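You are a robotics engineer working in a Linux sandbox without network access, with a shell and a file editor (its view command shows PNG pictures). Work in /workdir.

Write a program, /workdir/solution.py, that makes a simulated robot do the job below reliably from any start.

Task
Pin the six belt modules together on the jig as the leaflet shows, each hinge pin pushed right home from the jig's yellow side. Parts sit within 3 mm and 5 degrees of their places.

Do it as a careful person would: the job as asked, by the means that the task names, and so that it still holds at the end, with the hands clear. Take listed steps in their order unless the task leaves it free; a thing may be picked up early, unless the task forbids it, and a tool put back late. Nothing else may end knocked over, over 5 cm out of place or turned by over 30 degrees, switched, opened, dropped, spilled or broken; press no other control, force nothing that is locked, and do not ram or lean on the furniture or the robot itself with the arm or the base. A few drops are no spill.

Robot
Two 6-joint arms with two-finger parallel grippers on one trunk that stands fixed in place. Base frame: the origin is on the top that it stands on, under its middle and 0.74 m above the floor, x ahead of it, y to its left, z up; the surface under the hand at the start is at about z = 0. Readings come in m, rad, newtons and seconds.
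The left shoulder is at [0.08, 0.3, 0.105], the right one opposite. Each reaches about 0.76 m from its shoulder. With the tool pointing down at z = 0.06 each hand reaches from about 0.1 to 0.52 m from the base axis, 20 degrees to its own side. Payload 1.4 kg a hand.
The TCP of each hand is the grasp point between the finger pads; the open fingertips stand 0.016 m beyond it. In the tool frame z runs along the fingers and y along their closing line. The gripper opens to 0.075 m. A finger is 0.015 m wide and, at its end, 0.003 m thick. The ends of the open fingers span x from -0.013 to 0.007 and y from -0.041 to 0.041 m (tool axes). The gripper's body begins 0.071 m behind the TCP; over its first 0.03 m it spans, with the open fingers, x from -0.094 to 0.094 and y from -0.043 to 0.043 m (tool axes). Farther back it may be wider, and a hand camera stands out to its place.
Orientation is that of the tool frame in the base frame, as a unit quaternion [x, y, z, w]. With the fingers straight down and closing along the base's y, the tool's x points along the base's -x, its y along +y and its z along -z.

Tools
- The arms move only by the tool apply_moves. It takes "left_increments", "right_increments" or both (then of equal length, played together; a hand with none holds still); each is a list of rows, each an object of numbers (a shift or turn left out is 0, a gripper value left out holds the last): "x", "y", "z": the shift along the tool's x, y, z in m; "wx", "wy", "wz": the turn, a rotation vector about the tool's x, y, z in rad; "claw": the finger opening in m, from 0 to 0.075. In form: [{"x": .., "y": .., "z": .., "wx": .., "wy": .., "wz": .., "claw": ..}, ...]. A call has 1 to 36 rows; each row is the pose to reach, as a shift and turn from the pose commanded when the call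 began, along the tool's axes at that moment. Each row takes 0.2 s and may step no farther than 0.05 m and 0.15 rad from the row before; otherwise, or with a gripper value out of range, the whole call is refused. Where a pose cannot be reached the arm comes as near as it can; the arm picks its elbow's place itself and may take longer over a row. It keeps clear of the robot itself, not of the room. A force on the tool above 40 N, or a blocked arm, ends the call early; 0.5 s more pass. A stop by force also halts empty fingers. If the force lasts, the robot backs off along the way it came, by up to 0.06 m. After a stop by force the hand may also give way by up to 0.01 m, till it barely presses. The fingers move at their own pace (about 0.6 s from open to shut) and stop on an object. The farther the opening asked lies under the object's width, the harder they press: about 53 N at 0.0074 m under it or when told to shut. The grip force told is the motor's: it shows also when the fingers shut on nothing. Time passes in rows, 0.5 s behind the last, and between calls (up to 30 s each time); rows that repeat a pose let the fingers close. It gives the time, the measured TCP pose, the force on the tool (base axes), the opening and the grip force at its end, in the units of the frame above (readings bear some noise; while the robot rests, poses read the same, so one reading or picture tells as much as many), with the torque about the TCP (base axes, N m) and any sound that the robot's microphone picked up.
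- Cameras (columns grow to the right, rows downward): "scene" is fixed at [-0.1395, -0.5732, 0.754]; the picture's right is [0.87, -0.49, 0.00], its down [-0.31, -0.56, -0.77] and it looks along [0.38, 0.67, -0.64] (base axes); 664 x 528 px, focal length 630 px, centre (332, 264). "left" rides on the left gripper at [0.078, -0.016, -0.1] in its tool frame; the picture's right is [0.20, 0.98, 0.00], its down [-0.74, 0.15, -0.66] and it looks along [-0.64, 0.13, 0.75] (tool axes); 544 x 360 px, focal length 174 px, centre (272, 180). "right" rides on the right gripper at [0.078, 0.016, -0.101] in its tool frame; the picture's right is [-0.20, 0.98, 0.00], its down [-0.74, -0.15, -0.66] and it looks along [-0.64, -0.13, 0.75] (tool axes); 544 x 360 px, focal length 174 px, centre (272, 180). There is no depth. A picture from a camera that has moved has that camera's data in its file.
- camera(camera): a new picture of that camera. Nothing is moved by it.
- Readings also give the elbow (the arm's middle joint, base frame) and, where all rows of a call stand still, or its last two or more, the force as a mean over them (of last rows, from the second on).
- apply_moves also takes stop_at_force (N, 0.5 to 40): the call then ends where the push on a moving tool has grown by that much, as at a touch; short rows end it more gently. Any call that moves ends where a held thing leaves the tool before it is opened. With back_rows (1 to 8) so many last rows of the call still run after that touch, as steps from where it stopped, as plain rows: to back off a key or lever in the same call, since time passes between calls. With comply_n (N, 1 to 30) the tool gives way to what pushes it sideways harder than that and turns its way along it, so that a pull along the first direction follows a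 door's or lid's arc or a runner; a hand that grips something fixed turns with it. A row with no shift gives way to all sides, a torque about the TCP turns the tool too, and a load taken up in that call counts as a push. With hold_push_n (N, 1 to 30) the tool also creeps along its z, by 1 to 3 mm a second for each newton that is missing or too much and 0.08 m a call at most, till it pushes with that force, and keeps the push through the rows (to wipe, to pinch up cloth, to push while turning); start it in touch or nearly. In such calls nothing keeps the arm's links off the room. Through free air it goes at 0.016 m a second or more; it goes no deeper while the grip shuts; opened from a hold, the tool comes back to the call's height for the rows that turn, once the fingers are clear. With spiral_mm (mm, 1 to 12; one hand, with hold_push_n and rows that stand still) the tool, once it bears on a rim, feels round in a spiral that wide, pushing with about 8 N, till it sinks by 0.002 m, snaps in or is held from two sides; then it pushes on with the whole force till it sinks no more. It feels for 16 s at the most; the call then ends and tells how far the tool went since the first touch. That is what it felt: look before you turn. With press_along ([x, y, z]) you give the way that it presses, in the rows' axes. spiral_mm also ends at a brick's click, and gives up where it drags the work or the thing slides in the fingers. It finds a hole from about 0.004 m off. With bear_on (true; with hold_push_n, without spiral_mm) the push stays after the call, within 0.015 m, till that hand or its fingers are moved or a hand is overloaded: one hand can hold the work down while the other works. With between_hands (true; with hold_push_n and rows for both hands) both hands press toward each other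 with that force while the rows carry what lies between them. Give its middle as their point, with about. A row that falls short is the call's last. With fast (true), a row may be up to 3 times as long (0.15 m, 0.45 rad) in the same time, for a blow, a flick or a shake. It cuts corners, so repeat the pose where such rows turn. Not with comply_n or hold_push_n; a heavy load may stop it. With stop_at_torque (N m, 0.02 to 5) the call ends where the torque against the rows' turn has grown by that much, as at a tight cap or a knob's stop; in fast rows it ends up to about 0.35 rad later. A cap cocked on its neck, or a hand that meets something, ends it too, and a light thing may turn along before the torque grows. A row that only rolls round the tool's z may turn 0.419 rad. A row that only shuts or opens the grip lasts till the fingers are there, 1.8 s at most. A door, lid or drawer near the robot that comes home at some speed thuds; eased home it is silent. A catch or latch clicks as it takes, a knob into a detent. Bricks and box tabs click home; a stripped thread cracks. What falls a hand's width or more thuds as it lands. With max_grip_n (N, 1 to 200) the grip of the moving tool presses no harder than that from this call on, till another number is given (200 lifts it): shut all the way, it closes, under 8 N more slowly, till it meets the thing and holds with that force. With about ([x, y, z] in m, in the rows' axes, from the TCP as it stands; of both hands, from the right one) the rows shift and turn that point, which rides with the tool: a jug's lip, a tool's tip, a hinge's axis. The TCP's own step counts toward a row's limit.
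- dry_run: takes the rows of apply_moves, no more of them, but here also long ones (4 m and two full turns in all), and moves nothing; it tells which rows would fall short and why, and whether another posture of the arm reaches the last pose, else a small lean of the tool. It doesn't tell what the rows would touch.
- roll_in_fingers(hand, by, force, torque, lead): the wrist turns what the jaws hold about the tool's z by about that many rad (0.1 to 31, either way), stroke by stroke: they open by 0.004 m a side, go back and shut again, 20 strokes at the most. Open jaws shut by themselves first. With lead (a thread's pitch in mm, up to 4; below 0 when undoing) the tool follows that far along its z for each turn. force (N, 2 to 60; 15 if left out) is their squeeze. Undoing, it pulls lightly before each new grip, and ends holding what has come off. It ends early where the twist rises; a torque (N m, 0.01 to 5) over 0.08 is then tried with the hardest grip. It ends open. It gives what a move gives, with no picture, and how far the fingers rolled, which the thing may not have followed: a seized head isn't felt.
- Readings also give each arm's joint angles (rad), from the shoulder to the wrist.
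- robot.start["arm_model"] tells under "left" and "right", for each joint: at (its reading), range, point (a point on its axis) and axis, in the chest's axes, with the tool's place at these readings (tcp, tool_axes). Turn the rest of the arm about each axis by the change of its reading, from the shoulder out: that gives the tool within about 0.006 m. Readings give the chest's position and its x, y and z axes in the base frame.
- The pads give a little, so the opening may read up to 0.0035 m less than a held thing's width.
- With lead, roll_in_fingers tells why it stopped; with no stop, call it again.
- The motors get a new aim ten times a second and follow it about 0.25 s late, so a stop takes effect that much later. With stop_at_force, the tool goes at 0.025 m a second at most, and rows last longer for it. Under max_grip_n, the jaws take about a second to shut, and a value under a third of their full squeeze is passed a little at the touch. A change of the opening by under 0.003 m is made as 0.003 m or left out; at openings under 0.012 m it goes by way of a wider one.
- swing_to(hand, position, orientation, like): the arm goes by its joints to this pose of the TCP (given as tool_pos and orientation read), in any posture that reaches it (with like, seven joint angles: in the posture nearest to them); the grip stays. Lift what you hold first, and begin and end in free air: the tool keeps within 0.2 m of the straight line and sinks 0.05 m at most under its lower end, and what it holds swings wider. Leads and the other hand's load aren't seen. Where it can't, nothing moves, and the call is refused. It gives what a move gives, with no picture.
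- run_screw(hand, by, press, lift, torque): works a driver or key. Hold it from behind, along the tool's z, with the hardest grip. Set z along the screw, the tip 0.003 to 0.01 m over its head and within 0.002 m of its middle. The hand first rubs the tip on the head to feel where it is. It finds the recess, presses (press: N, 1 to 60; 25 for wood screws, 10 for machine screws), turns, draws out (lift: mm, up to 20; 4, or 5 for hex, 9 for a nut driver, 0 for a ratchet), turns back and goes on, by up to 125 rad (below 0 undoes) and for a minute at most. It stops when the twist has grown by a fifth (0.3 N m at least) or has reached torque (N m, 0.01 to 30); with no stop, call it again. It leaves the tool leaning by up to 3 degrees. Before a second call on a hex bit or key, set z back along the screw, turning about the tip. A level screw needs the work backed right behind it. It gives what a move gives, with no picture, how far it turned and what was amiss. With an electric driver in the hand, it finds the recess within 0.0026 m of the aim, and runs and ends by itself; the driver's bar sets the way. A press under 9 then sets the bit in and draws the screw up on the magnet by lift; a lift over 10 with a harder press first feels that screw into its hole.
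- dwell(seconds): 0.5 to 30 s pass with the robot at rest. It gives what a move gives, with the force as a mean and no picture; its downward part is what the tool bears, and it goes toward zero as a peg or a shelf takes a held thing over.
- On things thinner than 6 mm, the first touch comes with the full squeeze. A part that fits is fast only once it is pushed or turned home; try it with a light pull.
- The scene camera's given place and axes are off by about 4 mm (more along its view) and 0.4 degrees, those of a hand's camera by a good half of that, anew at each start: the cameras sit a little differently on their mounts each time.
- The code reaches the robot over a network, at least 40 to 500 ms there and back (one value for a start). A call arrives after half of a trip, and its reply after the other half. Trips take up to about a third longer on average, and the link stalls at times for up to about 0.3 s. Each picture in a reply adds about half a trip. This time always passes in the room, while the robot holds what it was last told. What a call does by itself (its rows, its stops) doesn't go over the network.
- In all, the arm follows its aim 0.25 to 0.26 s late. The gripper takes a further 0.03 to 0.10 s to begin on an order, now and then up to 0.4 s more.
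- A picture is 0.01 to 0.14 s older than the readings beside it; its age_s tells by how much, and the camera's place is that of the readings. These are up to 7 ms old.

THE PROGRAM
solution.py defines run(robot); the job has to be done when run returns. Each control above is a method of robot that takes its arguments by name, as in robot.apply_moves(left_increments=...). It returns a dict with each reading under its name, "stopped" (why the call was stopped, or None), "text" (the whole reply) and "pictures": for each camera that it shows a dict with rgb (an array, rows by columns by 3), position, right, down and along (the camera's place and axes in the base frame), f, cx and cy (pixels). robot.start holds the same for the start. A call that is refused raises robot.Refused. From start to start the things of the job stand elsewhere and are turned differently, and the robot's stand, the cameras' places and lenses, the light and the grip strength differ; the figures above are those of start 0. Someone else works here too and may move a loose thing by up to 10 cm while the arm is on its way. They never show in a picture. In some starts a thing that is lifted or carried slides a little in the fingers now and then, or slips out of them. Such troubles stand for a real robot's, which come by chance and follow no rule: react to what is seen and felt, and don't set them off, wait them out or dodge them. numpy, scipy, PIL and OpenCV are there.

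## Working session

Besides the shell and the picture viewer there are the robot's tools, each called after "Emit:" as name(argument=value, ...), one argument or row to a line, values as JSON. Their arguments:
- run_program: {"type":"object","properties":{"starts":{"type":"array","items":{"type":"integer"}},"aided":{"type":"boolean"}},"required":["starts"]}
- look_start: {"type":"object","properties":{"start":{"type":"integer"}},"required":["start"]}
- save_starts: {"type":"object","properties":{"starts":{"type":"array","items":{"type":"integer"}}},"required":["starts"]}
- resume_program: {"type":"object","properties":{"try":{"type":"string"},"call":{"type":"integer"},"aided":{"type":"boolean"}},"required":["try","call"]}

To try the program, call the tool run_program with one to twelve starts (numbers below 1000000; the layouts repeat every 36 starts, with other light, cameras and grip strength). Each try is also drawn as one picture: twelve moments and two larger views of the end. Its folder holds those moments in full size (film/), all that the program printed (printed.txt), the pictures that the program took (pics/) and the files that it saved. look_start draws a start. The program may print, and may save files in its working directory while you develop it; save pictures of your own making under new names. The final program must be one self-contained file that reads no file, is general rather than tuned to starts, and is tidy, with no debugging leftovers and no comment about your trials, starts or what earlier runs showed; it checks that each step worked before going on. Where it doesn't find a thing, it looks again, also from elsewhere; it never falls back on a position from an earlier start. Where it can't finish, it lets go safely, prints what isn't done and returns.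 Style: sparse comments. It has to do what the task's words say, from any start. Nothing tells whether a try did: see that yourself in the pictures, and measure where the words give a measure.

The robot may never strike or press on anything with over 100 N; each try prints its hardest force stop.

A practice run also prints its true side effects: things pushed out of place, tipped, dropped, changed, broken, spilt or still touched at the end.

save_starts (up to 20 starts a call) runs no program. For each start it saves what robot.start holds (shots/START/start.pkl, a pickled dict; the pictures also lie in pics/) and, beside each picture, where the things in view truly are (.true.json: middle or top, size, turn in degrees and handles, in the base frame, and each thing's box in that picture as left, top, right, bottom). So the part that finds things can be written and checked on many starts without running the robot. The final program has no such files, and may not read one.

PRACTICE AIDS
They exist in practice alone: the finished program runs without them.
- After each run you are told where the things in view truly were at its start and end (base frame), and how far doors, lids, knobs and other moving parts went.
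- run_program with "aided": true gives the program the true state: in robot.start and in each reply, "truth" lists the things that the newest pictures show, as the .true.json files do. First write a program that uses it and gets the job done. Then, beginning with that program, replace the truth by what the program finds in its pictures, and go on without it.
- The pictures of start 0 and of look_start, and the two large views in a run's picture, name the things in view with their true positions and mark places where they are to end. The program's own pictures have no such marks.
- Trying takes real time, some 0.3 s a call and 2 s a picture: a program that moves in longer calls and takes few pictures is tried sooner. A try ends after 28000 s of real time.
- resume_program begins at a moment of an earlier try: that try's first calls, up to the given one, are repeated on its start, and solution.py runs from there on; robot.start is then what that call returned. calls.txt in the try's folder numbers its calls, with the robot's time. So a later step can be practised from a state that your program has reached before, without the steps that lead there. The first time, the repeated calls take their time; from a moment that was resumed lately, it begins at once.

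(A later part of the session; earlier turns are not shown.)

```bash
cd /workdir && cat src/f_motion.py src/g_scene.py
```

```text
# ---------------------------------------------------------------- the arms

def chain(a, b, radius, count):
    return np.c_[np.linspace(a, b, count), np.full(count, radius)] * MM


def skin(shape, spacing):
    """Points on the edges of a shape's solids."""
    points = np.vstack([np.linspace(a, b, int(norm(b - a) / spacing) + 2)
                        for solid in shape for a, b, _, _ in Solid(solid.corners / MM, OTHER).edges])
    return points[np.unique((points / (.4 * spacing)).round(), axis=0, return_index=True)[1]]


# Balls (x, y, z, radius) that fill each link, in its own frame; the gripper's are in the tool's.
LINKS = [np.vstack([chain((0, 0, 20), (0, 0, 62), 39, 3), chain((20, -14, 105), (20, 14, 105), 38, 2)]),
         chain((0, 0, 40), (0, 0, 240), 34, 8),
         np.vstack([chain((0, 0, 0), (-50, 0, 40), 50, 3), chain((-60, 0, 75), (-60, 0, 215), 33, 6)]),
         np.vstack([chain((0, -10, 0), (0, 10, 0), 36, 2), chain((-25, 0, 40), (-55, 0, 74), 35, 2)]),
         chain((0, 0, 0), (0, 0, 50), 35, 3),
         np.vstack([chain((x, -38, -76), (x, 38, -76), 19, 5) for x in (-78, -55, -30, -7)]
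                   + [chain((-10, 0, -115), (60, -16, -120), 12, 5), chain((87, -16, -111), (87, -16, -111), 23, 1)])]
LINK_BALLS = sum(map(len, LINKS[:3]))
POST_BALLS, TURRET_BALLS = len(LINKS[0]) + len(LINKS[1]), len(LINKS[0])
TRUNK = np.vstack([chain((0, 0, 10), (0, 0, 20), 58, 2), chain((0, 0, 60), (-8, 0, 90), 40, 2),
                   chain((-14, 0, 110), (-155, 0, 560), 28, 14)])
FINGER_SKIN = skin(SHAPES["finger+"].solids, 7 * MM)
LOAD_SKIN = {kind: skin(SHAPES[kind].blocks, 12 * MM) for kind in (WHITE, BLUE, ORANGE)}
MOUNT = pose([.078, -.016, -.101], Rotation.from_matrix(
    [[.2035, -.7386, -.6427], [.9791, .1535, .1337], [0, -.6564, .7544]]).as_matrix())

OPEN = 0.075
STIFFNESS = np.array([80, 80, 80, 10, 10, 10])                  # N m / rad
FRICTION = np.array([.003, .0055, .005, .004, .003, .004])       # rad by which a moving joint trails
BIAS = np.array([.02, .02, .02, .04, .04, .04])                 # how far the joints truly stand from their readings
PLAY = np.array([.003, .004, .004, .006, .006, .006])           # the part of that which changes with posture
SHIVER = [np.array([.6, 1, -1, 1, .8, .8]) * a * (-1) ** k for k, a in enumerate(np.linspace(.023, .005, 11))]


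class Trouble(Exception):
    """A step did not work out."""


class Arm:
    def __init__(self, world, robot, hand):
        self.world, self.robot, self.hand, self.side = world, robot, hand, SIDE[hand]
        self.bias, self.play = Unknown(world, np.zeros(6), BIAS), Unknown(world, np.zeros(6), PLAY)
        mount = np.diag([1, self.side, 1, 1]) @ MOUNT @ np.diag([self.side, 1, 1, 1])
        self.camera = Body(world, None, mount, spread(2 * MM, 2 * MM, .003, .003), self)
        self.fingers = [Body(world, kind, pose(), np.zeros(6), self) for kind in ("finger+", "finger-")]
        self.gripper = self.fingers + [Body(world, "palm", pose(), np.zeros(6), self)]
        self.links = [balls * [1, self.side, 1, 1] for balls in LINKS]
        self.read, self.cached = np.zeros(6), (None, None)
        self.note(robot.start)
        self.command = tool_pose(hand, self.read)
        world.arms.append(self)

    def note(self, reply):
        read = np.delete(np.array(reply[self.hand + "_joint angles"], float), 2)
        miss = reply[self.hand + "_tool_pos"] - tool_pose(self.hand, read)[:3, 3]
        J = jacobian(self.hand, read)[:3]
        self.latest = read + J.T @ np.linalg.solve(J @ J.T + .002 * np.eye(3), miss), reply[self.hand + "_width"]
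        self.assume(*self.latest)

    def assume(self, read, width):
        kept = np.exp(-norm(read - self.read))
        self.play.value = kept * self.play.value
        self.play.fade(kept, PLAY)
        self.read, self.width = read, width
        for finger, side in zip(self.fingers, (1, -1)):
            finger.value = pose(side * width / 2 * Y)

    @property
    def q(self):
        return self.read + self.bias.value + self.play.value

    @property
    def pose(self):
        key = self.q.tobytes()
        if key != self.cached[0]:
            self.cached = key, tool_pose(self.hand, self.q)
        return self.cached[1]

    @property
    def load(self):
        return next((b for b in self.world.bodies if b.parent is self and b not in self.gripper), None)

    def sway(self):
        H = np.zeros((6, len(self.world.cov)))
        H[:, self.bias.slot] = H[:, self.play.slot] = twist_at(self.pose[:3, 3]) @ jacobian(self.hand, self.q)
        return H

    def balls(self, q):
        frames = link_frames(self.hand, q)
        places = np.concatenate([carry(frames[..., k, :, :], balls[:, :3]) for k, balls in enumerate(self.links)], -2)
        radii = np.broadcast_to(np.vstack(self.links)[:, 3:], places.shape[:-1] + (1,))
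        return np.concatenate([places, radii], -1)

    # -- room to move

    def room(self, qs, width, load=None, ignore=(), extra=()):
        """Per posture, the clearance of the bulky parts and that of the fingers and the load (kind, pose in the hand)."""
        balls, tools = self.balls(qs), tool_pose(self.hand, qs)
        moving, own = balls[:, TURRET_BALLS:], balls[:, :POST_BALLS]
        fine = [(FINGER_SKIN + width / 2 * Y) * [1, side, 1] for side in (1, -1)]
        if load:
            fine.append(carry(load[1], LOAD_SKIN[load[0]]))
        fine = carry(tools, np.vstack(fine))
        things = [(b.shape, b.pose) for b in self.world.bodies if not isinstance(b.parent, Arm) and b not in ignore]
        things += list(extra)
        bulky = (nearness(things, moving[..., :3], .08) - moving[..., 3]).min(1)
        slim = nearness(things, fine, .03).min(1)
        other = next(arm for arm in self.world.arms if arm is not self)
        fixed = np.vstack([TRUNK, other.balls(other.q)])[None]
        tips = np.concatenate([fine[:, ::5], np.full(fine[:, ::5].shape[:2] + (1,), .002)], -1)
        for a, b in ((moving, fixed), (balls[:, LINK_BALLS + 2:], own), (tips, fixed), (tips, own)):
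            bulky = np.minimum(bulky, apart(a, b))
        return bulky, slim

    def route(self, goal, width):
        """Joint waypoints to the goal that keep clear of everything known."""
        start, load = self.q, self.load and (self.load.kind, self.load.value)
        wanted = np.minimum([[.012], [.018]], np.min(self.room(np.array([start, goal]), width, load), 1, keepdims=True) - MM)

        def clear(a, b):
            qs = np.linspace(a, b, int(abs(b - a).max() / .035) + 2)
            return all((self.room(part, width, load) >= wanted).all() for part in (qs[::5], qs))

        if clear(start, goal):
            return [goal]
        rng = np.random.default_rng(0)
        for size in np.linspace(.05, 1, 300):
            vias = [start + (goal - start) * share + size * np.array([.5, .6, .5, .4, .2, .6]) * rng.normal(size=6) - [0, .6 * size, 0, 0, 0, 0]
                    for share in np.sort(rng.random(rng.integers(1, 3)))]
            path = [start, *np.clip(vias, LOW + [.1, .1, .45, .1, .3, .1], HIGH - .1), goal]
            if all(map(clear, path, path[1:])):
                return path[1:]
        raise Trouble(f"the {self.hand} arm finds no free way")

    # -- moving

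    def send(self, qs, claw=None, **options):
        """Plays true joint postures, one a row. Gives why the robot stopped, if it did."""
        poses = list(tool_pose(self.hand, np.array(qs) - (self.q - self.read)))
        while poses:
            rows, origin = [], inv(self.command)
            while poses and len(rows) < 36 and (not rows or norm(gap(self.command, poses[0])[3:]) < 2.6):
                last = poses.pop(0)
                step = np.r_[(origin @ last)[:3, 3], rotvec((origin @ last)[:3, :3])]
                rows.append(dict(zip(("x", "y", "z", "wx", "wy", "wz"), map(float, step))))
            if claw is not None:
                rows[0]["claw"] = float(claw)
            reply = self.robot.apply_moves(**{self.hand + "_increments": rows}, **options)
            for arm in self.world.arms:
                arm.note(reply)
            self.command = last
            if reply["stopped"] or any("out of reach" in key for key in reply):
                self.command = tool_pose(self.hand, self.read)
                return reply["stopped"] or "out of reach"
        return None

    def paced(self, path, speed):
        """Rows along joint waypoints that begin at the commanded posture and ease in and out."""
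        rows, start = [], joints_for(self.hand, self.command) + self.q - self.read
        for a, b in zip([start, *path], path):
            poses = tool_pose(self.hand, np.linspace(a, b, 9))
            steps = np.array([gap(A, B) for A, B in zip(poses, poses[1:])])
            count = int(8 * max(norm(steps[:, :3]).max() / (.2 * speed), norm(steps[:, 3:]).max() / .1)) + 1
            if count > 3:
                shares = np.cumsum(np.r_[.3, .6, np.ones(count - 1), .6, .3])
            else:
                shares = np.arange(1., count + 1)
            rows += [a + (b - a) * share / shares[-1] for share in shares]
        return rows

    def go(self, path, speed=.15, claw=None, settle=False):
        """Follows joint waypoints. To settle is to shake off the joints' friction at the end."""
        rows = self.paced(path, speed)
        moves = np.diff([self.q, *rows], axis=0)
        rows = list(rows + FRICTION * np.tanh(moves / .002))
        rows += [path[-1] + shiver for shiver in SHIVER] + [path[-1]] if settle else rows[-1:]
        stopped = self.send(rows, claw)
        if stopped:
            raise Trouble(f"the {self.hand} arm was stopped: {stopped}")
        if settle:
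            self.command = nudged(self.command, .35 * gap(self.command, tool_pose(self.hand, self.read)))

    def posture(self, T):
        q = joints_for(self.hand, T)
        if slack(q - (self.q - self.read)) < 0:
            raise Trouble(f"the {self.hand} arm cannot reach that far")
        return q

    def travel(self, T, claw=None, settle=False):
        self.go(self.route(self.posture(T), max(self.width, claw or 0)), claw=claw, settle=settle)

    def slide(self, *poses, speed=.06, claw=None, settle=False):
        """Goes to poses near at hand on straight lines."""
        rows = []
        for A, B in zip((self.pose,) + poses, poses):
            count = int(norm(gap(A, B)[:3]) / .03) + 1
            rows += [self.posture(nudged(A, gap(A, B) * (k + 1) / count)) for k in range(count)]
        self.go(rows, speed, claw, settle)


def nearness(things, points, far):
    """Distance of points from the table and from things (shape, pose), exact up to far."""
    distance = points[..., 2].copy()
    for shape, T in things:
        local = carry(inv(T), points)
        near = ((local > shape.corners.min(0) - far) & (local < shape.corners.max(0) + far)).all(-1)
        if near.any():
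            distance[near] = np.min([distance[near]] + [block.outside(local[near]) for block in shape.blocks], 0)
    return distance


def apart(a, b):
    """The least gap between two sets of balls, per posture."""
    square = dot(a[..., :3], a[..., :3])[..., None] + dot(b[..., :3], b[..., :3])[:, None] - 2 * a[..., :3] @ b[..., :3].swapaxes(1, 2)
    return (np.sqrt(np.maximum(square, 0)) - a[..., 3:] - b[:, None, :, 3]).min((1, 2))


# ---------------------------------------------------------------- finding things

def level(x, y, z, yaw=0.0):
    return pose([x, y, z], rot(yaw * Z))


def lookout(heading):
    return np.array([heading, -.35, 1.87, 1.42, np.pi / 2, 0])


LYING = spread(20 * MM, .1 * MM, .001, .15)
CRADLED = np.array([1.2 * MM, .7 * MM, .3 * MM, 0, .004, .012])
PARKED = lookout(-.8)


class Scene(World):
    def __init__(self, robot):
        super().__init__()
        self.robot, self.samples = robot, {}
        for hand in SIDE:
            Arm(self, robot, hand)
        shot = robot.start["pictures"]["scene"]
        axes = Rotation.from_matrix(np.stack([shot["right"], shot["down"], shot["along"]], 1)).as_matrix()
        self.camera = Body(self, None, pose(shot["position"], axes), spread(4 * MM, 6 * MM, .006, .006))
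        self.jig, self.rack, self.leaflet = map(self.missing, ("jig", "rack", "leaflet"))
        self.modules = [self.missing(colour) for colour in BELT]
        self.pins = [self.missing(ORANGE) for _ in HINGES]

    def missing(self, kind):
        body = Body(self, kind, pose(), np.zeros(6))
        body.present = False
        return body

    def view(self, arm=None):
        name = arm.hand if arm else "scene"
        picture = self.robot.camera(camera=name)["pictures"][name]
        samples = self.samples.setdefault(name, [])
        samples += [picture["rgb"]][:len(samples) < 4]
        return View(self, arm.camera if arm else self.camera, picture, table_colour(samples))

    def now(self):
        for arm in self.arms:
            arm.assume(*arm.latest)

    def family(self, body):
        return [body] + [b for b in self.bodies if b.parent is body]

    def fit(self, view, body, least=.62, tries=250):
        """Updates the belief from a picture if the body shows in it about where expected."""
        saved = self.save()
        score = Fit(view, self.family(body)).run(tries)
        if score < least:
            self.restore(saved)
        return score >= least

    def best(self, body, guesses, sigma, least=.5, tries=250):
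        """Fits the body from several guesses (view, pose) and keeps the best outcome."""
        saved, winner = self.save(), None
        for view, T in guesses:
            view.recall()
            body.put(T, sigma)
            score = Fit(view, self.family(body)).run(tries) * (.85 + .15 * ramp(self.shown(view, body), .1, .7))
            if score > least:
                least, winner = score, (view, self.save())
            self.restore(saved)
        if winner:
            winner[0].recall()
            self.restore(winner[1])
        return winner and winner[0]

    def confirm(self, body, views, first):
        for view in sorted(views, key=lambda view: -self.shown(view, body)):
            if view is not first and self.shown(view, body) > .4:
                self.fit(view, body, tries=800)

    def shown(self, view, body):
        """The share of a body that a picture should show."""
        view.recall()
        seen = carry(inv(view.camera.pose) @ body.pose, body.shape.points[::10])
        uv = view.pixels(seen)
        return np.mean((seen[:, 2] > .02) & view.inside(uv) & view.at(view.beyond_gripper([body]), uv))

    def blobs(self, views, colour, height, least):
        for view in views:
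            view.recall()
            for place, area, table in view.blobs(colour, height, least):
                if table > (.5 if colour == WHITE else .2) and not (self.leaflet.present and self.behind_leaflet(view, place)):
                    yield view, place, area

    def behind_leaflet(self, view, place):
        sight = place - view.camera.place
        return cast([self.leaflet], view.camera.place, unit(sight)[None])[0][0] < norm(sight)

    def nearest_blobs(self, views, colour, height, least):
        """The nearest patch of each picture, those seen largest first."""
        blobs = [max(found, key=lambda blob: -norm(blob[1] - view.camera.place))
                 for view in views for found in [list(self.blobs([view], colour, height, least))] if found]
        return sorted(blobs, key=lambda blob: norm(blob[1] - blob[0].camera.place) / blob[0].focal ** .5)

    def find_jig(self, views):
        guesses = [(view, level(place[0] + 22 * MM, place[1] + y, 0))
                   for view, place, _ in self.nearest_blobs(views, YELLOW, 12 * MM, 1200 * MM ** 2)[:4] for y in HINGES]
        first = self.best(self.jig, guesses, [12 * MM, 15 * MM, 0, 0, 0, .04], .7, 800)
        if first:
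            self.confirm(self.jig, views, first)

    def find_rack(self, views):
        for pin, cradle in zip(self.pins, CRADLES):
            pin.put(pose(cradle), CRADLED, self.rack)
        guesses = [(view, pose(place - cradle - HEAD_MIDDLE * X))
                   for view, place, _ in self.nearest_blobs(views, ORANGE, CRADLES[0, 2], 60 * MM ** 2)[:4] for cradle in CRADLES]
        first = self.best(self.rack, guesses, [6 * MM, 6 * MM, 0, 0, 0, .04], .7, 600)
        if first:
            self.confirm(self.rack, views, first)
        for pin in self.pins:
            pin.present = self.rack.present

    def find_leaflet(self, views):
        """By its foot: paper above, table in front and beyond the ends."""
        along = np.linspace(-.2, .2, 21)
        paper = [(.41 * z, y, z) for y in along for z in (.006, .014)]
        table = [(x, y, 0) for y in along for x in (-.007, -.02)]
        ends = [[(x, side * y, 0) for y in (.22, .235) for x in (-.005, .003)] for side in (1, -1)]
        sides = [[(.41 * z, side * y, z) for y in (.19, .203) for z in (.01, .03)] for side in (1, -1)]
        parts = [(paper, WHITE, 3), (table, TABLE, 3)] + [(p, TABLE, 1) for p in ends] + [(p, WHITE, 1) for p in sides]
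        centre, size = np.array([.42, self.jig.place[1], 0]), np.array([.2, .35, .6])
        for blur, cells in ((3, (41, 29, 17)), (1, (11, 21, 11))):
            grid = centre + size * np.stack(np.meshgrid(*(np.linspace(-1, 1, n) for n in cells)), -1).reshape(-1, 3)
            poses = np.tile(pose(), (len(grid), 1, 1))
            poses[:, :2, 3], poses[:, :3, :3] = grid[:, :2], Rotation.from_rotvec(grid[:, 2:] * Z).as_matrix()
            sums = np.zeros((len(parts), 2, len(grid)))
            for view in views:
                view.recall()
                free, eye = view.beyond_gripper(), inv(view.camera.pose)
                for total, (points, colour, _) in zip(sums, parts):
                    seen = carry(np.float32(eye @ poses), np.float32(points))
                    uv = view.pixels(seen)
                    weight = (seen[..., 2] > .05) * view.inside(uv) * view.at(free, uv) / np.maximum(norm(seen), .3) ** 2
                    total += (weight * view.at(view.soft(blur), uv, colour)).mean(1), weight.mean(1)
            score = np.average(np.log((sums[:, 0] + .4) / (sums[:, 1] + 1)), 0, [part[2] for part in parts])
            centre, size = grid[score.argmax()], 2.5 * size / np.array(cells) * [1, 2, 1]
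        self.leaflet_score = np.exp(score.max())
        if np.exp(score.max()) > .6:
            self.leaflet.put(level(*centre[:2], 0, centre[2]), np.zeros(6))

    def spare(self, place, but=None):
        """Whether no known thing lies at a place."""
        things = [b for b in self.bodies if b is not but and not isinstance(b.parent, Arm)]
        return nearness([(b.shape, b.pose) for b in things], np.array([[*place[:2], 12 * MM]]), .02)[0] > 8 * MM

    def find_module(self, module, views, near=None):
        """Looks for a module of this colour that isn't accounted for, the nearest first."""
        module.present = False
        blobs = [blob for blob in self.blobs(views, module.kind, 14 * MM, 450 * MM ** 2) if blob[2] < 9000 * MM ** 2]
        blobs.sort(key=lambda blob: norm(blob[1] - (blob[0].camera.place if near is None else near)) / blob[0].focal)
        for view, place, _ in blobs:
            if self.spare(place) and (near is None or norm(place - near) < .15):
                guesses = [(view, level(*place[:2], MODULE_HALF_HEIGHT, yaw)) for yaw in np.arange(6) * np.pi / 6]
                if self.best(module, guesses, LYING * [.4, .4, 1, 1, 1, 1], .63) and self.spare(module.place, module):
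                    return True
                module.present = False
        return False

    def survey(self, views):
        for body, find in ((self.jig, self.find_jig), (self.rack, self.find_rack), (self.leaflet, self.find_leaflet)):
            if self.jig.present != (body is self.jig) and not body.present:
                find(views)
        for module in self.modules:
            if not module.present:
                self.find_module(module, views)
        self.now()

    def look_around(self):
        views = []
        for arm in self.arms:
            arm.go([arm.q - [0, .15, 0, 0, 0, 0], lookout(arm.q[0])])
        for arm in self.arms:
            for heading in (1.25, .5, -.25, -1.):
                arm.go([lookout(heading)], .25)
                views.append(self.view(arm))
                Fit(views[-1], arm.fingers).run()
        views.append(self.view())
        self.survey(views)
```

```bash
cd /workdir && cat src/h_job.py src/y_dev.py src/z_run.py tmp/lib.py; cat build.sh; ls runs tmp
```

```text
# ---------------------------------------------------------------- the job

FINGERTIP = 14.5 * MM * Z
MODULE_OPENING = 71 * MM
SEATED = np.array([.4 * MM, .4 * MM, .1 * MM, .003, .003, .012])
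ABOVE = 18 * MM


def holding(tip, yaw, tilt):
    """The tool's pose in a part's axes: the fingertip at a place, turned about the vertical, then about the pads' axis."""
    return pose(tip, rot(yaw * Z) @ DOWN @ rot(tilt * Y)) @ pose(-FINGERTIP)


def raised(T, height):
    return pose(height * Z) @ T


def hover(T):
    return raised(T, ABOVE) @ pose(-40 * MM * Z)


def seat(number):
    return pose([0, PEGS[number], BELT_HEIGHT])


def squared(T, axis):
    """A part's pose in the hand after the pads have centred it and pressed one of its axes into line."""
    turn = np.cross(T[:3, axis], Y * np.sign(T[1, axis]))
    return pose(T[:3, 3] * [1, 0, 1], rot(turn) @ T[:3, :3])


class Job:
    def __init__(self, robot):
        self.robot, self.scene = robot, Scene(robot)

    def cost(self, arm, paths, widths, ignore=(), load=None):
        """For each path of tool poses (n, k, 4, 4): how awkward it is, infinite if it cannot be done."""
        qs = joints_for(arm.hand, paths)
        read = qs - arm.bias.value
        spare = np.minimum(slack(read), np.nan_to_num(qs[..., 2]) - .36).min(1)
        cost = np.full(len(paths), np.inf)
        good = np.flatnonzero(spare > .025)
        if len(good):
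            rooms = [arm.room(qs[good, k], width, load, ignore) for k, width in widths]
            bulky, slim = np.min(rooms, 0)
            fine = (bulky > 3 * MM) & (slim > .3 * MM)
            cost[good[fine]] = (2 * ramp(spare[good], .15, 0) ** 2 + 3 * ramp(bulky, .03, 0) ** 2 + ramp(slim, 3 * MM, 0) ** 2)[fine]
        return cost

    def park_other(self, arm):
        other = next(a for a in self.scene.arms if a is not arm)
        if norm(other.q - PARKED) > .4:
            other.go(other.route(PARKED, other.width), .25)

    def look(self, arm, *bodies):
        """Takes a picture and fits the load, the fixtures in view and then the given bodies; tells if these were found."""
        scene = self.scene
        view = self.view = scene.view(arm)
        if arm.load:
            self.held = scene.fit(view, arm.load)
        found = {}
        for body in (scene.jig, scene.rack, *bodies):
            if body not in found and (body in bodies or scene.shown(view, body) > .3):
                found[body] = scene.fit(view, body)
        return all(found[body] for body in bodies)

    def aim(self, arm, target, body, tolerance, turn=.01):
        """Brings the tool to a pose that depends on what is seen."""
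        for _ in range(5):
            arm.slide(target(), settle=True)
            if not self.look(arm, body):
                raise Trouble("lost sight of the work")
            miss = gap(arm.pose, target())
            print('   miss', miss * 1e3)
            if (abs(miss[:3]) < tolerance).all() and norm(miss[3:]) < turn:
                return

    # -- modules

    def module_grips(self):
        return [(holding([0, shift, -2.5 * MM], yaw, tilt), 2 * tilt ** 2 + 50 * abs(shift))
                for yaw in (-np.pi / 2, np.pi / 2) for tilt in np.radians(np.arange(-40, 41, 8))
                for shift in (-2 * MM, 0, 2 * MM)]

    def plan_module(self, module, start, goals):
        """The best (cost, arm, grip, goal) to take a module from one pose to any of some others."""
        grips, costs = map(np.array, zip(*self.module_grips()))
        plans = []
        for arm in self.scene.arms:
            def cost_at(T):
                paths = np.array([[T @ grip, hover(T @ grip)] for grip in grips])
                return self.cost(arm, paths, [(0, 54 * MM), (0, MODULE_OPENING), (1, MODULE_OPENING)], [module])
            taking = costs + cost_at(start)
            for goal in goals if np.isfinite(taking).any() else ():
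                total = taking + cost_at(goal)
                plans.append((total.min(), arm, grips[total.argmin()], goal))
        return min(plans, key=lambda plan: plan[0], default=(np.inf,))

    def take_module(self, arm, module, grip):
        self.park_other(arm)
        module.doubt(spread(2 * MM, 0, 0, .02))
        arm.travel(hover(module.pose @ grip), MODULE_OPENING)
        if not self.look(arm, module):
            if not self.scene.find_module(module, [self.view], module.place):
                raise Trouble("a module is not where it was")
            raise Trouble("a module has been moved")
        self.aim(arm, lambda: raised(module.pose @ grip, ABOVE), module, 3 * MM, .04)
        arm.slide(module.pose @ grip)
        held = squared(inv(arm.pose) @ module.pose, 0)
        arm.send([joints_for(arm.hand, arm.command) + arm.q - arm.read] * 2, 0.0)
        print('   width', arm.width)
        module.put(held, [.4 * MM, 1.5 * MM, 1.5 * MM, .03, .006, .006], arm)
        arm.slide(raised(arm.pose, ABOVE), hover(arm.pose))
        self.look(arm)
        print('   held', self.held, gap(held, module.value) * 1e3)

    def seat_module(self, arm, module, number, flip):
        jig = self.scene.jig

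        def target(height):
            return lambda: raised(jig.pose @ seat(number) @ flip @ inv(module.value), height)

        arm.travel(hover(target(0)()))
        self.look(arm, jig)
        self.aim(arm, target(ABOVE), jig, np.array([.45, .7, 1.2]) * MM)
        arm.slide(target(-2 * MM)(), speed=.02)
        print('   seat', gap(arm.pose, target(0)()) * 1e3)
        self.look(arm, jig)
        print('   seat', gap(arm.pose, target(0)()) * 1e3)
        here = arm.pose
        arm.send([arm.q] * 4, 66 * MM)
        module.put(seat(number) @ flip, SEATED, jig)
        arm.slide(raised(here, ABOVE), hover(here))
        print('   seen', self.look(arm, jig), gap(seat(number) @ flip, module.value) * 1e3)

    def place_module(self, number):
        scene = self.scene
        flips = [pose(), pose(R=rot(np.pi * Z))]
        goals = [scene.jig.pose @ seat(number) @ flip for flip in flips]
        loose = [m for m in scene.modules if m.kind == BELT[number] and m.parent is None and m.present]
        (cost, arm, grip, goal), module = min(((self.plan_module(m, m.pose, goals), m) for m in loose), key=lambda p: p[0][0])
        print('module', number, arm.hand, cost, module.place, grip[:3, 2])
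        self.take_module(arm, module, grip)
        self.seat_module(arm, module, number, flips[goal is goals[1]])


# ---- development only
import pickle, time as _time
np.set_printoptions(precision=1, suppress=True, linewidth=220)
class Recorder:
    def __init__(s, robot):
        s.robot, s.log, s.Refused = robot, [], robot.Refused
        s.start = robot.start; s.truth = robot.start.get('truth'); s.keep('start', {}, robot.start)
    def keep(s, name, k, r):
        r = dict(r)
        if r.get('truth'): s.truth = r['truth']
        if 'pictures' in r: r['pictures'] = {c: {**p, 'rgb': cv2.imencode('.png', p['rgb'])[1]} for c, p in r['pictures'].items()}
        s.log.append((name, k, r))
    def __getattr__(s, name):
        def call(**k):
            r = getattr(s.robot, name)(**k); s.keep(name, k, r); return r
        return call
    def dump(s): pickle.dump(s.log, open('log.pkl', 'wb'))

def state_of(sc):
    ids = {id(x): i for i, x in enumerate(sc.unknowns + sc.arms)}
    return dict(cov=sc.cov.astype(np.float64), u=[(u.value, getattr(u, 'present', None), ids.get(id(getattr(u, 'parent', None)))) for u in sc.unknowns],
                arms=[(a.read, a.width, a.command, a.latest) for a in sc.arms], table={k: table_colour(v) for k, v in sc.samples.items()})
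def set_state(sc, st):
    L = sc.unknowns + sc.arms; sc.cov = st['cov'].copy()
    for u, (v, p, par) in zip(sc.unknowns, st['u']):
        u.value = v
        if p is not None: u.present = p; u.parent = None if par is None else L[par]
    for a, s in zip(sc.arms, st['arms']): a.read, a.width, a.command, a.latest = s
    sc.samples = {k: [np.tile(v, (100, 100, 1))] * 4 for k, v in st['table'].items()}
_view = Scene.view
def _v(sc, arm=None):
    st = state_of(sc); v = _view(sc, arm)
    if hasattr(sc.robot, 'log') and isinstance(sc.robot, Recorder):
        sc.robot.log[-1][1]['state'] = st; v.n = len(sc.robot.log) - 1 + sc.robot.offset
    return v
Scene.view = _v
Recorder.offset = 0
_fit = Scene.fit
def _f(sc, view, body, *a, **k):
    ok = _fit(sc, view, body, *a, **k); f = Fit.last
    print(f'      [{getattr(view, "n", "")}] {body.kind} {"ok" if ok else "FAIL"} e{f.edge_score:.2f} c{f.colour_score:.2f} n{f.length:.0f}', f.step[view.camera.parent.play.slot] * 1e3 if view.camera.parent and body.parent is None else '')
    return ok
Scene.fit = _f
_run = Fit.run
def _r(f, *a, **k):
    Fit.last = f; return _run(f, *a, **k)
Fit.run = _r
def checkpoint(job, name):
    n = len(job.robot.log) - 1 + job.robot.offset
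    pickle.dump((n, state_of(job.scene)), open(f'ck_{name}.pkl', 'wb')); print('CHECKPOINT', name, n)

def run(robot):
    robot = Recorder(robot)
    job = Job(robot)
    try:
        job.scene.look_around()
        for n in range(6):
            for k in range(3):
                try: job.place_module(n); break
                except Trouble as e: print('TROUBLE', e)
        checkpoint(job, 'modules')
    finally: robot.dump()
import glob,pickle,time,sys,json
for f in sorted(glob.glob('/workdir/src/[a-x]_*.py')): exec(compile(open(f).read(),f,'exec'))
np.set_printoptions(precision=1,suppress=True,linewidth=220)
def unpack(r):
    if 'pictures' in r: r={**r,'pictures':{c:{**p,'rgb':cv2.imdecode(p['rgb'],1)} for c,p in r['pictures'].items()}}
    return r
class End(Exception): pass
class Replay:
    Refused=KeyError
    def __init__(s,run):
        s.log=pickle.load(open(f'/workdir/runs/{run}/log.pkl','rb')); s.start=unpack(s.log[0][2]); s.k=0
    def __getattr__(s,name):
        def call(**k):
            s.k+=1
            if s.k>=len(s.log) or s.log[s.k][0]!=name: raise End(f'{s.k} {name}')
            return unpack(s.log[s.k][2])
        return call
def overlay(view,bodies,sc=2,gam=.7):
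    im=cv2.resize(((view.rgb[:,:,::-1]/255.)**gam*255).astype(np.uint8),None,fx=sc,fy=sc,interpolation=cv2.INTER_CUBIC)
    for b in bodies:
        if b.kind=='leaflet':
            u=(view.project(carry(b.pose,[(0,y,0) for y in np.linspace(-.21,.21,80)]+[(.41*z,y,z) for y in(-.21,.21) for z in np.linspace(0,.26,30)]))+.5)*sc
        else:
            f=Fit(view,[b]); u=(f.lay(b,f.edges()[0][1])[1]+.5)*sc
        for p in u:
            if abs(p).max()<9000: cv2.circle(im,tuple(p.astype(int)),int(sc>=4),(255,0,255),-1)
    return im
def tile(ims,cols,size,out='/workdir/tmp/a.png'):
    R=[]
    for im in ims:
        k=min(size[0]/im.shape[1],size[1]/im.shape[0]); im=cv2.resize(im,None,fx=k,fy=k,interpolation=cv2.INTER_AREA if k<1 else cv2.INTER_LINEAR)[:size[1],:size[0]]
        R.append(cv2.copyMakeBorder(im,0,size[1]-im.shape[0],0,size[0]-im.shape[1],0))
    while len(R)%cols: R.append(R[0]*0)
    cv2.imwrite(out,np.vstack([np.hstack(R[k:k+cols]) for k in range(0,len(R),cols)]))
def truths(n):
    T={}
    for c in ['scene','left','right']:
        for x in json.load(open(f'/workdir/shots/{n%36}/pics/000_{c}.true.json'))['things']: T[(x['name'],tuple(x['centre']))]=x
    return list(T.values())
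def yaw(T): return np.degrees(np.arctan2(T[1,0],T[0,0]))
#!/bin/sh
cd /workdir; cat src/[a-x]_*.py src/y_dev.py src/z_run.py > solution.py; python -c "import ast;ast.parse(open('solution.py').read())"
runs:
003_start1
004_start13
005_start13
005_start7
006_start13
007_start13
008_start108
008_start109
008_start111
008_start114
008_start117
008_start119
008_start122
008_start127
008_start133
008_start136
008_start137
008_start141
009_start13

tmp:
a.png
an1.py
b.png
c1.py
c2.py
c3.py
c4.py
c5.py
c6.py
c7.py
c8.py
d1.py
d2.py
e1.py
f1.py
fp.pkl
g1.py
jp.pkl
jv.pkl
kin.py
lay.py
lf.py
lib.py
models.py
o1
o2
s1.py
sheet.py
sheet0.png
sheet1.png
sheet2.png
sheet3.png
sheet4.png
sheet5.png
top.py
zoom.py
```

```bash
cd /workdir && ls runs/009_start13 runs/009_start13/film; cat runs/009_start13/printed.txt | tail -80; tail -30 runs/009_start13/calls.txt; cat tmp/lay.py; python tmp/lay.py
```

```text
runs/009_start13:
calls.txt
ck_modules.pkl
film
film.png
log.pkl
pics
printed.txt
solution.py

runs/009_start13/film:
00_0s.png
01_23s.png
02_35s.png
03_68s.png
04_82s.png
05_105s.png
06_126s.png
07_153s.png
08_172s.png
09_204s.png
10_232s.png
11_265s.png
      [64] jig ok e0.90 c0.91 n1376 [ 2.   0.3 -0.3  0.4 -0.3 -1.2]
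      [64] rack ok e0.79 c0.86 n287 [ 0.1  0.  -0.1  0.2  0.3  0.1]
   held True [-1.4 -0.1 -0.1 -0.5  1.   0.1]
      [66] 1 ok e0.85 c0.69 n385 
      [66] jig ok e0.86 c0.93 n1392 [-2.2  1.5  2.   3.6  5.6  0.8]
      [66] rack ok e0.93 c0.91 n186 [ 0.   0.1 -0.   0.1 -0.1 -0.1]
      [68] 1 ok e0.76 c0.53 n297 
      [68] jig ok e0.87 c0.93 n1444 [ 0.5  1.5 -0.6 -0.5  0.7 -1. ]
   miss [ 0.9  0.1  0.7 -1.1 -2.   1.5]
      [70] 1 ok e0.77 c0.60 n299 
      [70] jig ok e0.87 c0.94 n1434 [ 0.4  0.6 -0.1  0.6  0.4  0.3]
   miss [-0.6 -0.2  0.7 -0.7 -1.  -0.1]
      [72] 1 ok e0.79 c0.59 n301 
      [72] jig ok e0.87 c0.93 n1438 [-0.1 -0.1 -0.1  0.4  0.9 -0.3]
   miss [ 0.3  0.6  0.3  1.7  0.5 -1.4]
   seat [ 0.5  0.  -0.   1.7  0.1 -1.9]
      [74] 1 ok e0.87 c0.53 n174 
      [74] jig ok e0.88 c0.93 n1470 [ 0.3 -0.  -0.8  0.3  0.4 -0.1]
   seat [ 0.4  0.2 -0.3  3.4  0.7 -1.3]
      [77] jig ok e0.88 c0.94 n1867 [ 1.6  1.1  0.2  1.4 -1.7  0.5]
      [77] rack ok e0.93 c0.91 n226 [ 0.2  0.3 -0.2  0.2  0.2  0. ]
   seen True [-0.2 -0.3  0.  -0.   0.   1.4]
module 3 left 0.0389910297326987 [0.4 0.4 0. ] [ 0.  -0.1 -1. ]
      [79] 1 ok e0.86 c0.81 n364 [ 1.8 -3.1 -2.8 -0.3 -5.6  0.9]
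      [81] 1 ok e0.86 c0.74 n398 [-0.4 -0.6 -0.6  0.7  0.6 -0.2]
   miss [ 0.3 -0.7 -0.9  2.2 -0.4 -0.4]
   width 0.0539
      [85] 1 ok e0.81 c0.60 n387 
   held True [-1.1  0.  -0.2 -0.8  3.7 -0.4]
      [87] 1 ok e0.82 c0.64 n388 
      [87] jig ok e0.82 c0.84 n1376 [-2.1  2.9  2.9  1.2  4.4 -1.2]
      [87] rack ok e0.90 c0.93 n308 [ 0.1  0.3 -0.3  0.2  0.2  0. ]
      [89] 1 ok e0.84 c0.64 n375 
      [89] jig ok e0.85 c0.83 n1472 [ 1.1  0.6 -0.   0.3  1.5 -0.5]
   miss [ 0.6 -0.5  0.5 -2.1  1.3  1.4]
      [91] 1 ok e0.83 c0.58 n375 
      [91] jig ok e0.87 c0.86 n1436 [ 0.3 -0.   0.   0.3  0.3  0.1]
   miss [-0.1 -0.1 -1.3  0.5  2.3 -0.1]
      [93] 1 ok e0.83 c0.58 n371 
      [93] jig ok e0.84 c0.82 n1465 [-0.1  0.1 -0.4 -0.3  1.1  0.2]
   miss [ 0.  -0.5  1.6 -3.2 -1.1 -2.9]
      [95] 1 ok e0.81 c0.62 n376 
      [95] jig ok e0.82 c0.82 n1434 [-0.5  0.1  0.2  0.3  1.6 -0.3]
   miss [-0.4 -0.2  0.3 -0.7  4.1  0.3]
   seat [ 0.2  0.1  0.1  2.5 -1.1 -0.1]
      [97] 1 ok e0.85 c0.61 n263 
      [97] jig ok e0.85 c0.86 n1451 [ 0.7  0.2 -0.8  1.   0.5  0.1]
   seat [ 0.4  0.2 -0.   2.4 -0.9  0.5]
      [100] jig ok e0.85 c0.88 n1746 [ 1.   1.2  0.9  0.8 -2.3  0.9]
      [100] rack ok e0.93 c0.93 n368 [ 0.2  0.3 -0.3  0.2  0.3  0. ]
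   seen True [-0.1 -0.2  0.  -0.   0.   3.3]
module 4 left 0.1559641189307948 [0.3 0.2 0. ] [ 0.  -0.3 -1. ]
      [102] 2 ok e0.94 c0.94 n352 [ 0.5 -3.  -3.6  0.3 -4.2  0.7]
      [104] 2 ok e0.92 c0.95 n434 [-0.5 -1.8 -1.5  0.  -1.1  0.1]
   miss [-0.7  0.1 -0.4  4.6  2.6  1.1]
   width 0.0539
      [108] 2 ok e0.90 c0.94 n446 
   held True [ 0.  -0.  -0.1 -1.1 -8.9  1. ]
      [110] 2 ok e0.87 c0.91 n447 
      [110] jig ok e0.84 c0.90 n1166 [-2.2  3.   2.7  2.7  5.7 -1.2]
      [110] rack ok e0.89 c0.86 n263 [ 0.2  0.4 -0.4  0.3  0.6  0.3]
      [112] 2 ok e0.90 c0.88 n448 
      [112] jig ok e0.81 c0.87 n1017 [ 2.1  0.2  0.3 -0.2 -1.4 -0.4]
      [112] rack ok e0.85 c0.89 n232 [ 0.2  0.2 -0.2  0.3  0.1 -0.6]
   miss [ 0.1  0.2 -0.4  2.1  0.1  1.7]
   seat [ 0.5  0.8 -0.3  5.5  2.7  3. ]
      [114] 2 ok e0.89 c0.94 n351 
      [114] jig ok e0.88 c0.91 n957 [-0.4  0.  -0.1 -0.1  1.5 -1.1]
      [114] rack ok e0.81 c0.88 n251 [-0. -0.  0. -0. -0. -0.]
   seat [ 0.   0.6 -0.3  8.3  4.5  3.2]
      [117] jig ok e0.86 c0.85 n1322 [ 1.5  1.2  0.8  1.1 -1.4  0.7]
      [117] rack ok e0.89 c0.92 n601 [ 0.5  0.8 -0.6  0.5  0.7 -0.2]
   seen True [ 0.2  0.3 -0.  -0.7  0.2 -1.9]
module 5 left inf [0.2 0.3 0. ] [ 0.  -0.6 -0.8]
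TROUBLE the left arm cannot reach that far
module 5 left inf [0.2 0.3 0. ] [ 0.  -0.6 -0.8]
TROUBLE the left arm cannot reach that far
module 5 left inf [0.2 0.3 0. ] [ 0.  -0.6 -0.8]
TROUBLE the left arm cannot reach that far
CHECKPOINT modules 117
88 204.3 s apply_moves
89 204.7 s camera
90 208.6 s apply_moves
91 209.0 s camera
92 212.8 s apply_moves
93 213.2 s camera
94 217.1 s apply_moves
95 217.4 s camera
96 220.5 s apply_moves
97 220.9 s camera
98 222.9 s apply_moves
99 225.2 s apply_moves
100 225.6 s camera
101 232.0 s apply_moves
102 232.3 s camera
103 236.7 s apply_moves
104 237.1 s camera
105 238.9 s apply_moves
106 240.9 s apply_moves
107 243.2 s apply_moves
108 243.5 s camera
109 250.5 s apply_moves
110 250.9 s camera
111 255.4 s apply_moves
112 255.8 s camera
113 259.1 s apply_moves
114 259.5 s camera
115 261.6 s apply_moves
116 263.9 s apply_moves
117 264.3 s camera
import pickle, numpy as np, cv2, json
for i in range(36):
    T={}
    for c in ['scene','left','right']:
        for x in json.load(open(f'shots/{i}/pics/000_{c}.true.json'))['things']:
            T[(x['name'],tuple(x['centre']))]=x
    T=list(T.values())
    pins=sorted([x for x in T if x['name']=='hinge pin'],key=lambda x:-x['centre'][1])
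    lf=[(x['centre'][:2],x['yaw']) for x in T if x['name']=='leaflet']
    print(i,'pin',pins[0]['centre'][:2],pins[-1]['centre'][:2],pins[0]['yaw'],len(pins),'lf',lf, ' '.join(f"{x['name'][0]}({x['centre'][0]:.2f},{x['centre'][1]:.2f})" for x in T if 'module' in x['name']))
0 pin [0.217, -0.003] [0.217, -0.175] -90.0 5 lf [([0.462, 0.191], -84.0)] b(0.17,0.42) f(0.30,0.48) b(0.29,0.37) b(0.13,0.55) f(0.03,0.63) b(0.33,0.65)
1 pin [0.267, -0.253] [0.267, -0.425] -90.0 5 lf [([0.512, -0.169], -75.0)] b(0.12,0.11) f(0.53,0.20) b(0.42,0.13) b(0.32,0.25) f(0.23,0.43) b(0.36,0.42)
2 pin [0.267, -0.153] [0.267, -0.325] -90.0 5 lf [([0.521, 0.009], -91.0)] b(0.16,0.08) f(0.30,0.35) b(0.34,0.24) b(0.21,0.29) f(0.17,0.47) b(0.45,0.33)
3 pin [0.217, -0.403] [0.217, -0.575] -90.0 5 lf [([0.503, -0.192], -86.0)] b(0.12,-0.13) f(0.25,0.10) b(0.30,-0.12) b(0.27,-0.01) f(0.14,0.16) b(0.37,0.11)
4 pin [0.267, -0.153] [0.267, -0.325] -90.0 4 lf [([0.54, 0.011], -107.0)] b(0.15,0.15) f(0.44,0.30) b(0.34,0.21) b(0.31,0.34) f(0.20,0.51)
5 pin [0.267, -0.353] [0.267, -0.525] -90.0 5 lf [] b(0.16,-0.00) f(0.36,0.10) b(0.35,0.01) b(0.27,0.12) f(0.10,0.10) b(0.33,0.24)
6 pin [0.267, -0.403] [0.267, -0.575] -90.0 5 lf [([0.495, -0.312], -91.0)] b(0.23,0.02) f(0.33,0.10) b(0.38,-0.01) b(0.12,0.14) f(0.33,0.25) b(0.47,0.19)
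7 pin [0.267, -0.253] [0.267, -0.425] -90.0 5 lf [([0.489, -0.102], -94.0)] b(0.10,0.10) f(0.47,0.22) b(0.33,0.17) b(0.19,0.18) f(0.19,0.43) b(0.30,0.33)
8 pin [0.267, -0.403] [0.267, -0.575] -90.0 5 lf [] b(0.16,-0.04) f(0.46,0.03) b(0.34,0.01) b(0.25,0.01) f(0.33,0.25) b(0.46,0.13)
9 pin [0.267, 0.047] [0.267, -0.125] -90.0 5 lf [] b(0.14,0.41) f(0.29,0.50) b(0.36,0.34) b(0.12,0.56) f(0.18,0.66) b(0.35,0.59)
10 pin [0.267, -0.153] [0.267, -0.325] -90.0 5 lf [([0.53, 0.001], -95.0)] b(0.16,0.14) f(0.38,0.39) b(0.23,0.31) b(0.22,0.40) f(0.09,0.49) b(0.48,0.38)
11 pin [0.167, -0.403] [0.167, -0.575] -90.0 5 lf [] b(0.03,-0.11) f(0.28,0.10) b(0.25,-0.01) b(0.14,0.01) f(0.13,0.20) b(0.44,0.17)
12 pin [0.267, -0.403] [0.267, -0.575] -90.0 5 lf [] b(0.20,0.03) f(0.38,0.10) b(0.38,0.01) b(0.12,0.13) f(0.15,0.22) b(0.32,0.24)
13 pin [0.267, -0.253] [0.267, -0.425] -90.0 5 lf [([0.518, -0.022], -86.0)] b(0.21,0.15) f(0.30,0.21) b(0.33,0.11) b(0.16,0.30) f(0.27,0.40) b(0.38,0.37)
14 pin [0.167, 0.047] [0.167, -0.125] -90.0 5 lf [([0.447, 0.218], -83.0)] b(-0.01,0.41) f(0.33,0.51) b(0.25,0.40) b(0.19,0.60) f(0.05,0.61) b(0.41,0.63)
15 pin [0.267, -0.153] [0.267, -0.325] -90.0 5 lf [([0.468, -0.011], -76.0)] b(0.11,0.13) f(0.46,0.35) b(0.35,0.31) b(0.25,0.29) f(0.22,0.40) b(0.36,0.47)
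16 pin [0.267, -0.353] [0.267, -0.525] -90.0 5 lf [([0.542, -0.104], -75.0)] b(0.12,0.09) f(0.36,0.18) b(0.32,0.07) b(0.23,0.12) f(0.25,0.25) b(0.40,0.33)
17 pin [0.267, 0.047] [0.267, -0.084] -90.0 4 lf [([0.455, 0.215], -78.0)] b(0.18,0.46) f(0.56,0.56) b(0.38,0.53) b(0.26,0.49) f(0.13,0.67) b(0.46,0.63)
18 pin [0.267, -0.198] [0.267, -0.325] -90.0 4 lf [([0.479, -0.009], -83.0)] b(0.16,0.15) f(0.48,0.28) b(0.30,0.26) b(0.17,0.37) f(0.33,0.34) b(0.42,0.41)
19 pin [0.217, -0.453] [0.217, -0.625] -90.0 5 lf [([0.501, -0.299], -95.0)] b(0.22,-0.01) f(0.11,-0.02) b(0.33,-0.06) b(0.05,0.11) f(0.32,0.09) b(0.31,0.24)
20 pin [0.267, -0.253] [0.267, -0.425] -90.0 5 lf [([0.553, -0.087], -102.0)] b(0.13,-0.00) f(0.47,0.20) b(0.37,0.16) b(0.09,0.11) f(0.20,0.36) b(0.34,0.28)
21 pin [0.267, -0.403] [0.267, -0.575] -90.0 5 lf [] b(0.17,-0.02) f(0.33,0.03) b(0.34,-0.08) b(0.30,0.12) f(0.32,0.22) b(0.42,0.17)
22 pin [0.267, 0.047] [0.267, -0.125] -90.0 5 lf [] b(0.19,0.46) f(0.45,0.52) b(0.30,0.48) b(0.25,0.59) f(0.09,0.75) b(0.25,0.70)
23 pin [0.267, -0.253] [0.267, -0.425] -90.0 5 lf [([0.536, -0.101], -89.0)] b(0.12,0.16) f(0.40,0.17) b(0.36,0.07) b(0.23,0.23) f(0.24,0.36) b(0.34,0.33)
24 pin [0.267, -0.253] [0.267, -0.425] -90.0 5 lf [([0.454, -0.135], -81.0)] f(0.40,0.27) b(0.44,0.18) b(0.16,0.25) f(0.28,0.31) b(0.37,0.43)
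25 pin [0.267, -0.153] [0.267, -0.325] -90.0 5 lf [([0.436, -0.065], -95.0)] b(0.27,0.31) f(0.38,0.35) b(0.41,0.24) b(0.13,0.38) f(0.23,0.55) b(0.34,0.47)
26 pin [0.217, -0.403] [0.217, -0.575] -90.0 5 lf [([0.49, -0.246], -80.0)] b(0.11,-0.00) f(0.26,0.09) b(0.29,-0.07) b(0.10,0.12) f(0.22,0.29) b(0.39,0.17)
27 pin [0.267, -0.253] [0.267, -0.425] -90.0 5 lf [([0.554, -0.097], -70.0)] b(0.14,0.06) f(0.41,0.25) b(0.34,-0.01) b(0.29,0.30) f(0.30,0.44) b(0.55,0.26)
28 pin [0.217, -0.403] [0.217, -0.575] -90.0 5 lf [([0.414, -0.31], -101.0)] b(0.06,-0.15) f(0.27,0.05) b(0.27,-0.04) b(0.10,-0.03) f(0.18,0.16) b(0.40,0.19)
29 pin [0.267, 0.047] [0.267, -0.125] -90.0 5 lf [] b(0.13,0.44) f(0.31,0.61) b(0.40,0.47) b(0.25,0.52) f(0.17,0.68) b(0.54,0.56)
30 pin [0.267, -0.253] [0.267, -0.425] -90.0 5 lf [([0.516, -0.01], -90.0)] b(0.28,0.20) f(0.40,0.26) b(0.36,0.03) b(0.12,0.12) f(0.21,0.34) b(0.31,0.36)
31 pin [0.267, -0.403] [0.267, -0.575] -90.0 5 lf [] b(0.17,-0.01) f(0.42,0.07) b(0.29,0.04) b(0.12,0.08) f(0.31,0.23) b(0.46,0.16)
32 pin [0.267, -0.403] [0.267, -0.575] -90.0 5 lf [] b(0.14,0.00) f(0.32,0.11) b(0.34,0.03) b(0.20,0.10) f(0.25,0.23) b(0.41,0.20)
33 pin [0.267, -0.253] [0.267, -0.425] -90.0 5 lf [([0.431, -0.128], -91.0)] b(0.07,0.11) f(0.34,0.26) b(0.39,0.14) b(0.18,0.30) f(0.22,0.42) b(0.32,0.38)
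34 pin [0.267, -0.253] [0.267, -0.425] -90.0 5 lf [([0.481, -0.14], -76.0)] b(0.15,0.11) f(0.36,0.29) b(0.35,0.18) b(0.21,0.23) b(0.31,0.41)
35 pin [0.267, -0.253] [0.267, -0.425] -90.0 5 lf [([0.529, -0.07], -82.0)] b(0.08,0.09) f(0.47,0.24) b(0.20,0.16) b(0.23,0.25) f(0.38,0.45) b(0.35,0.30)
```

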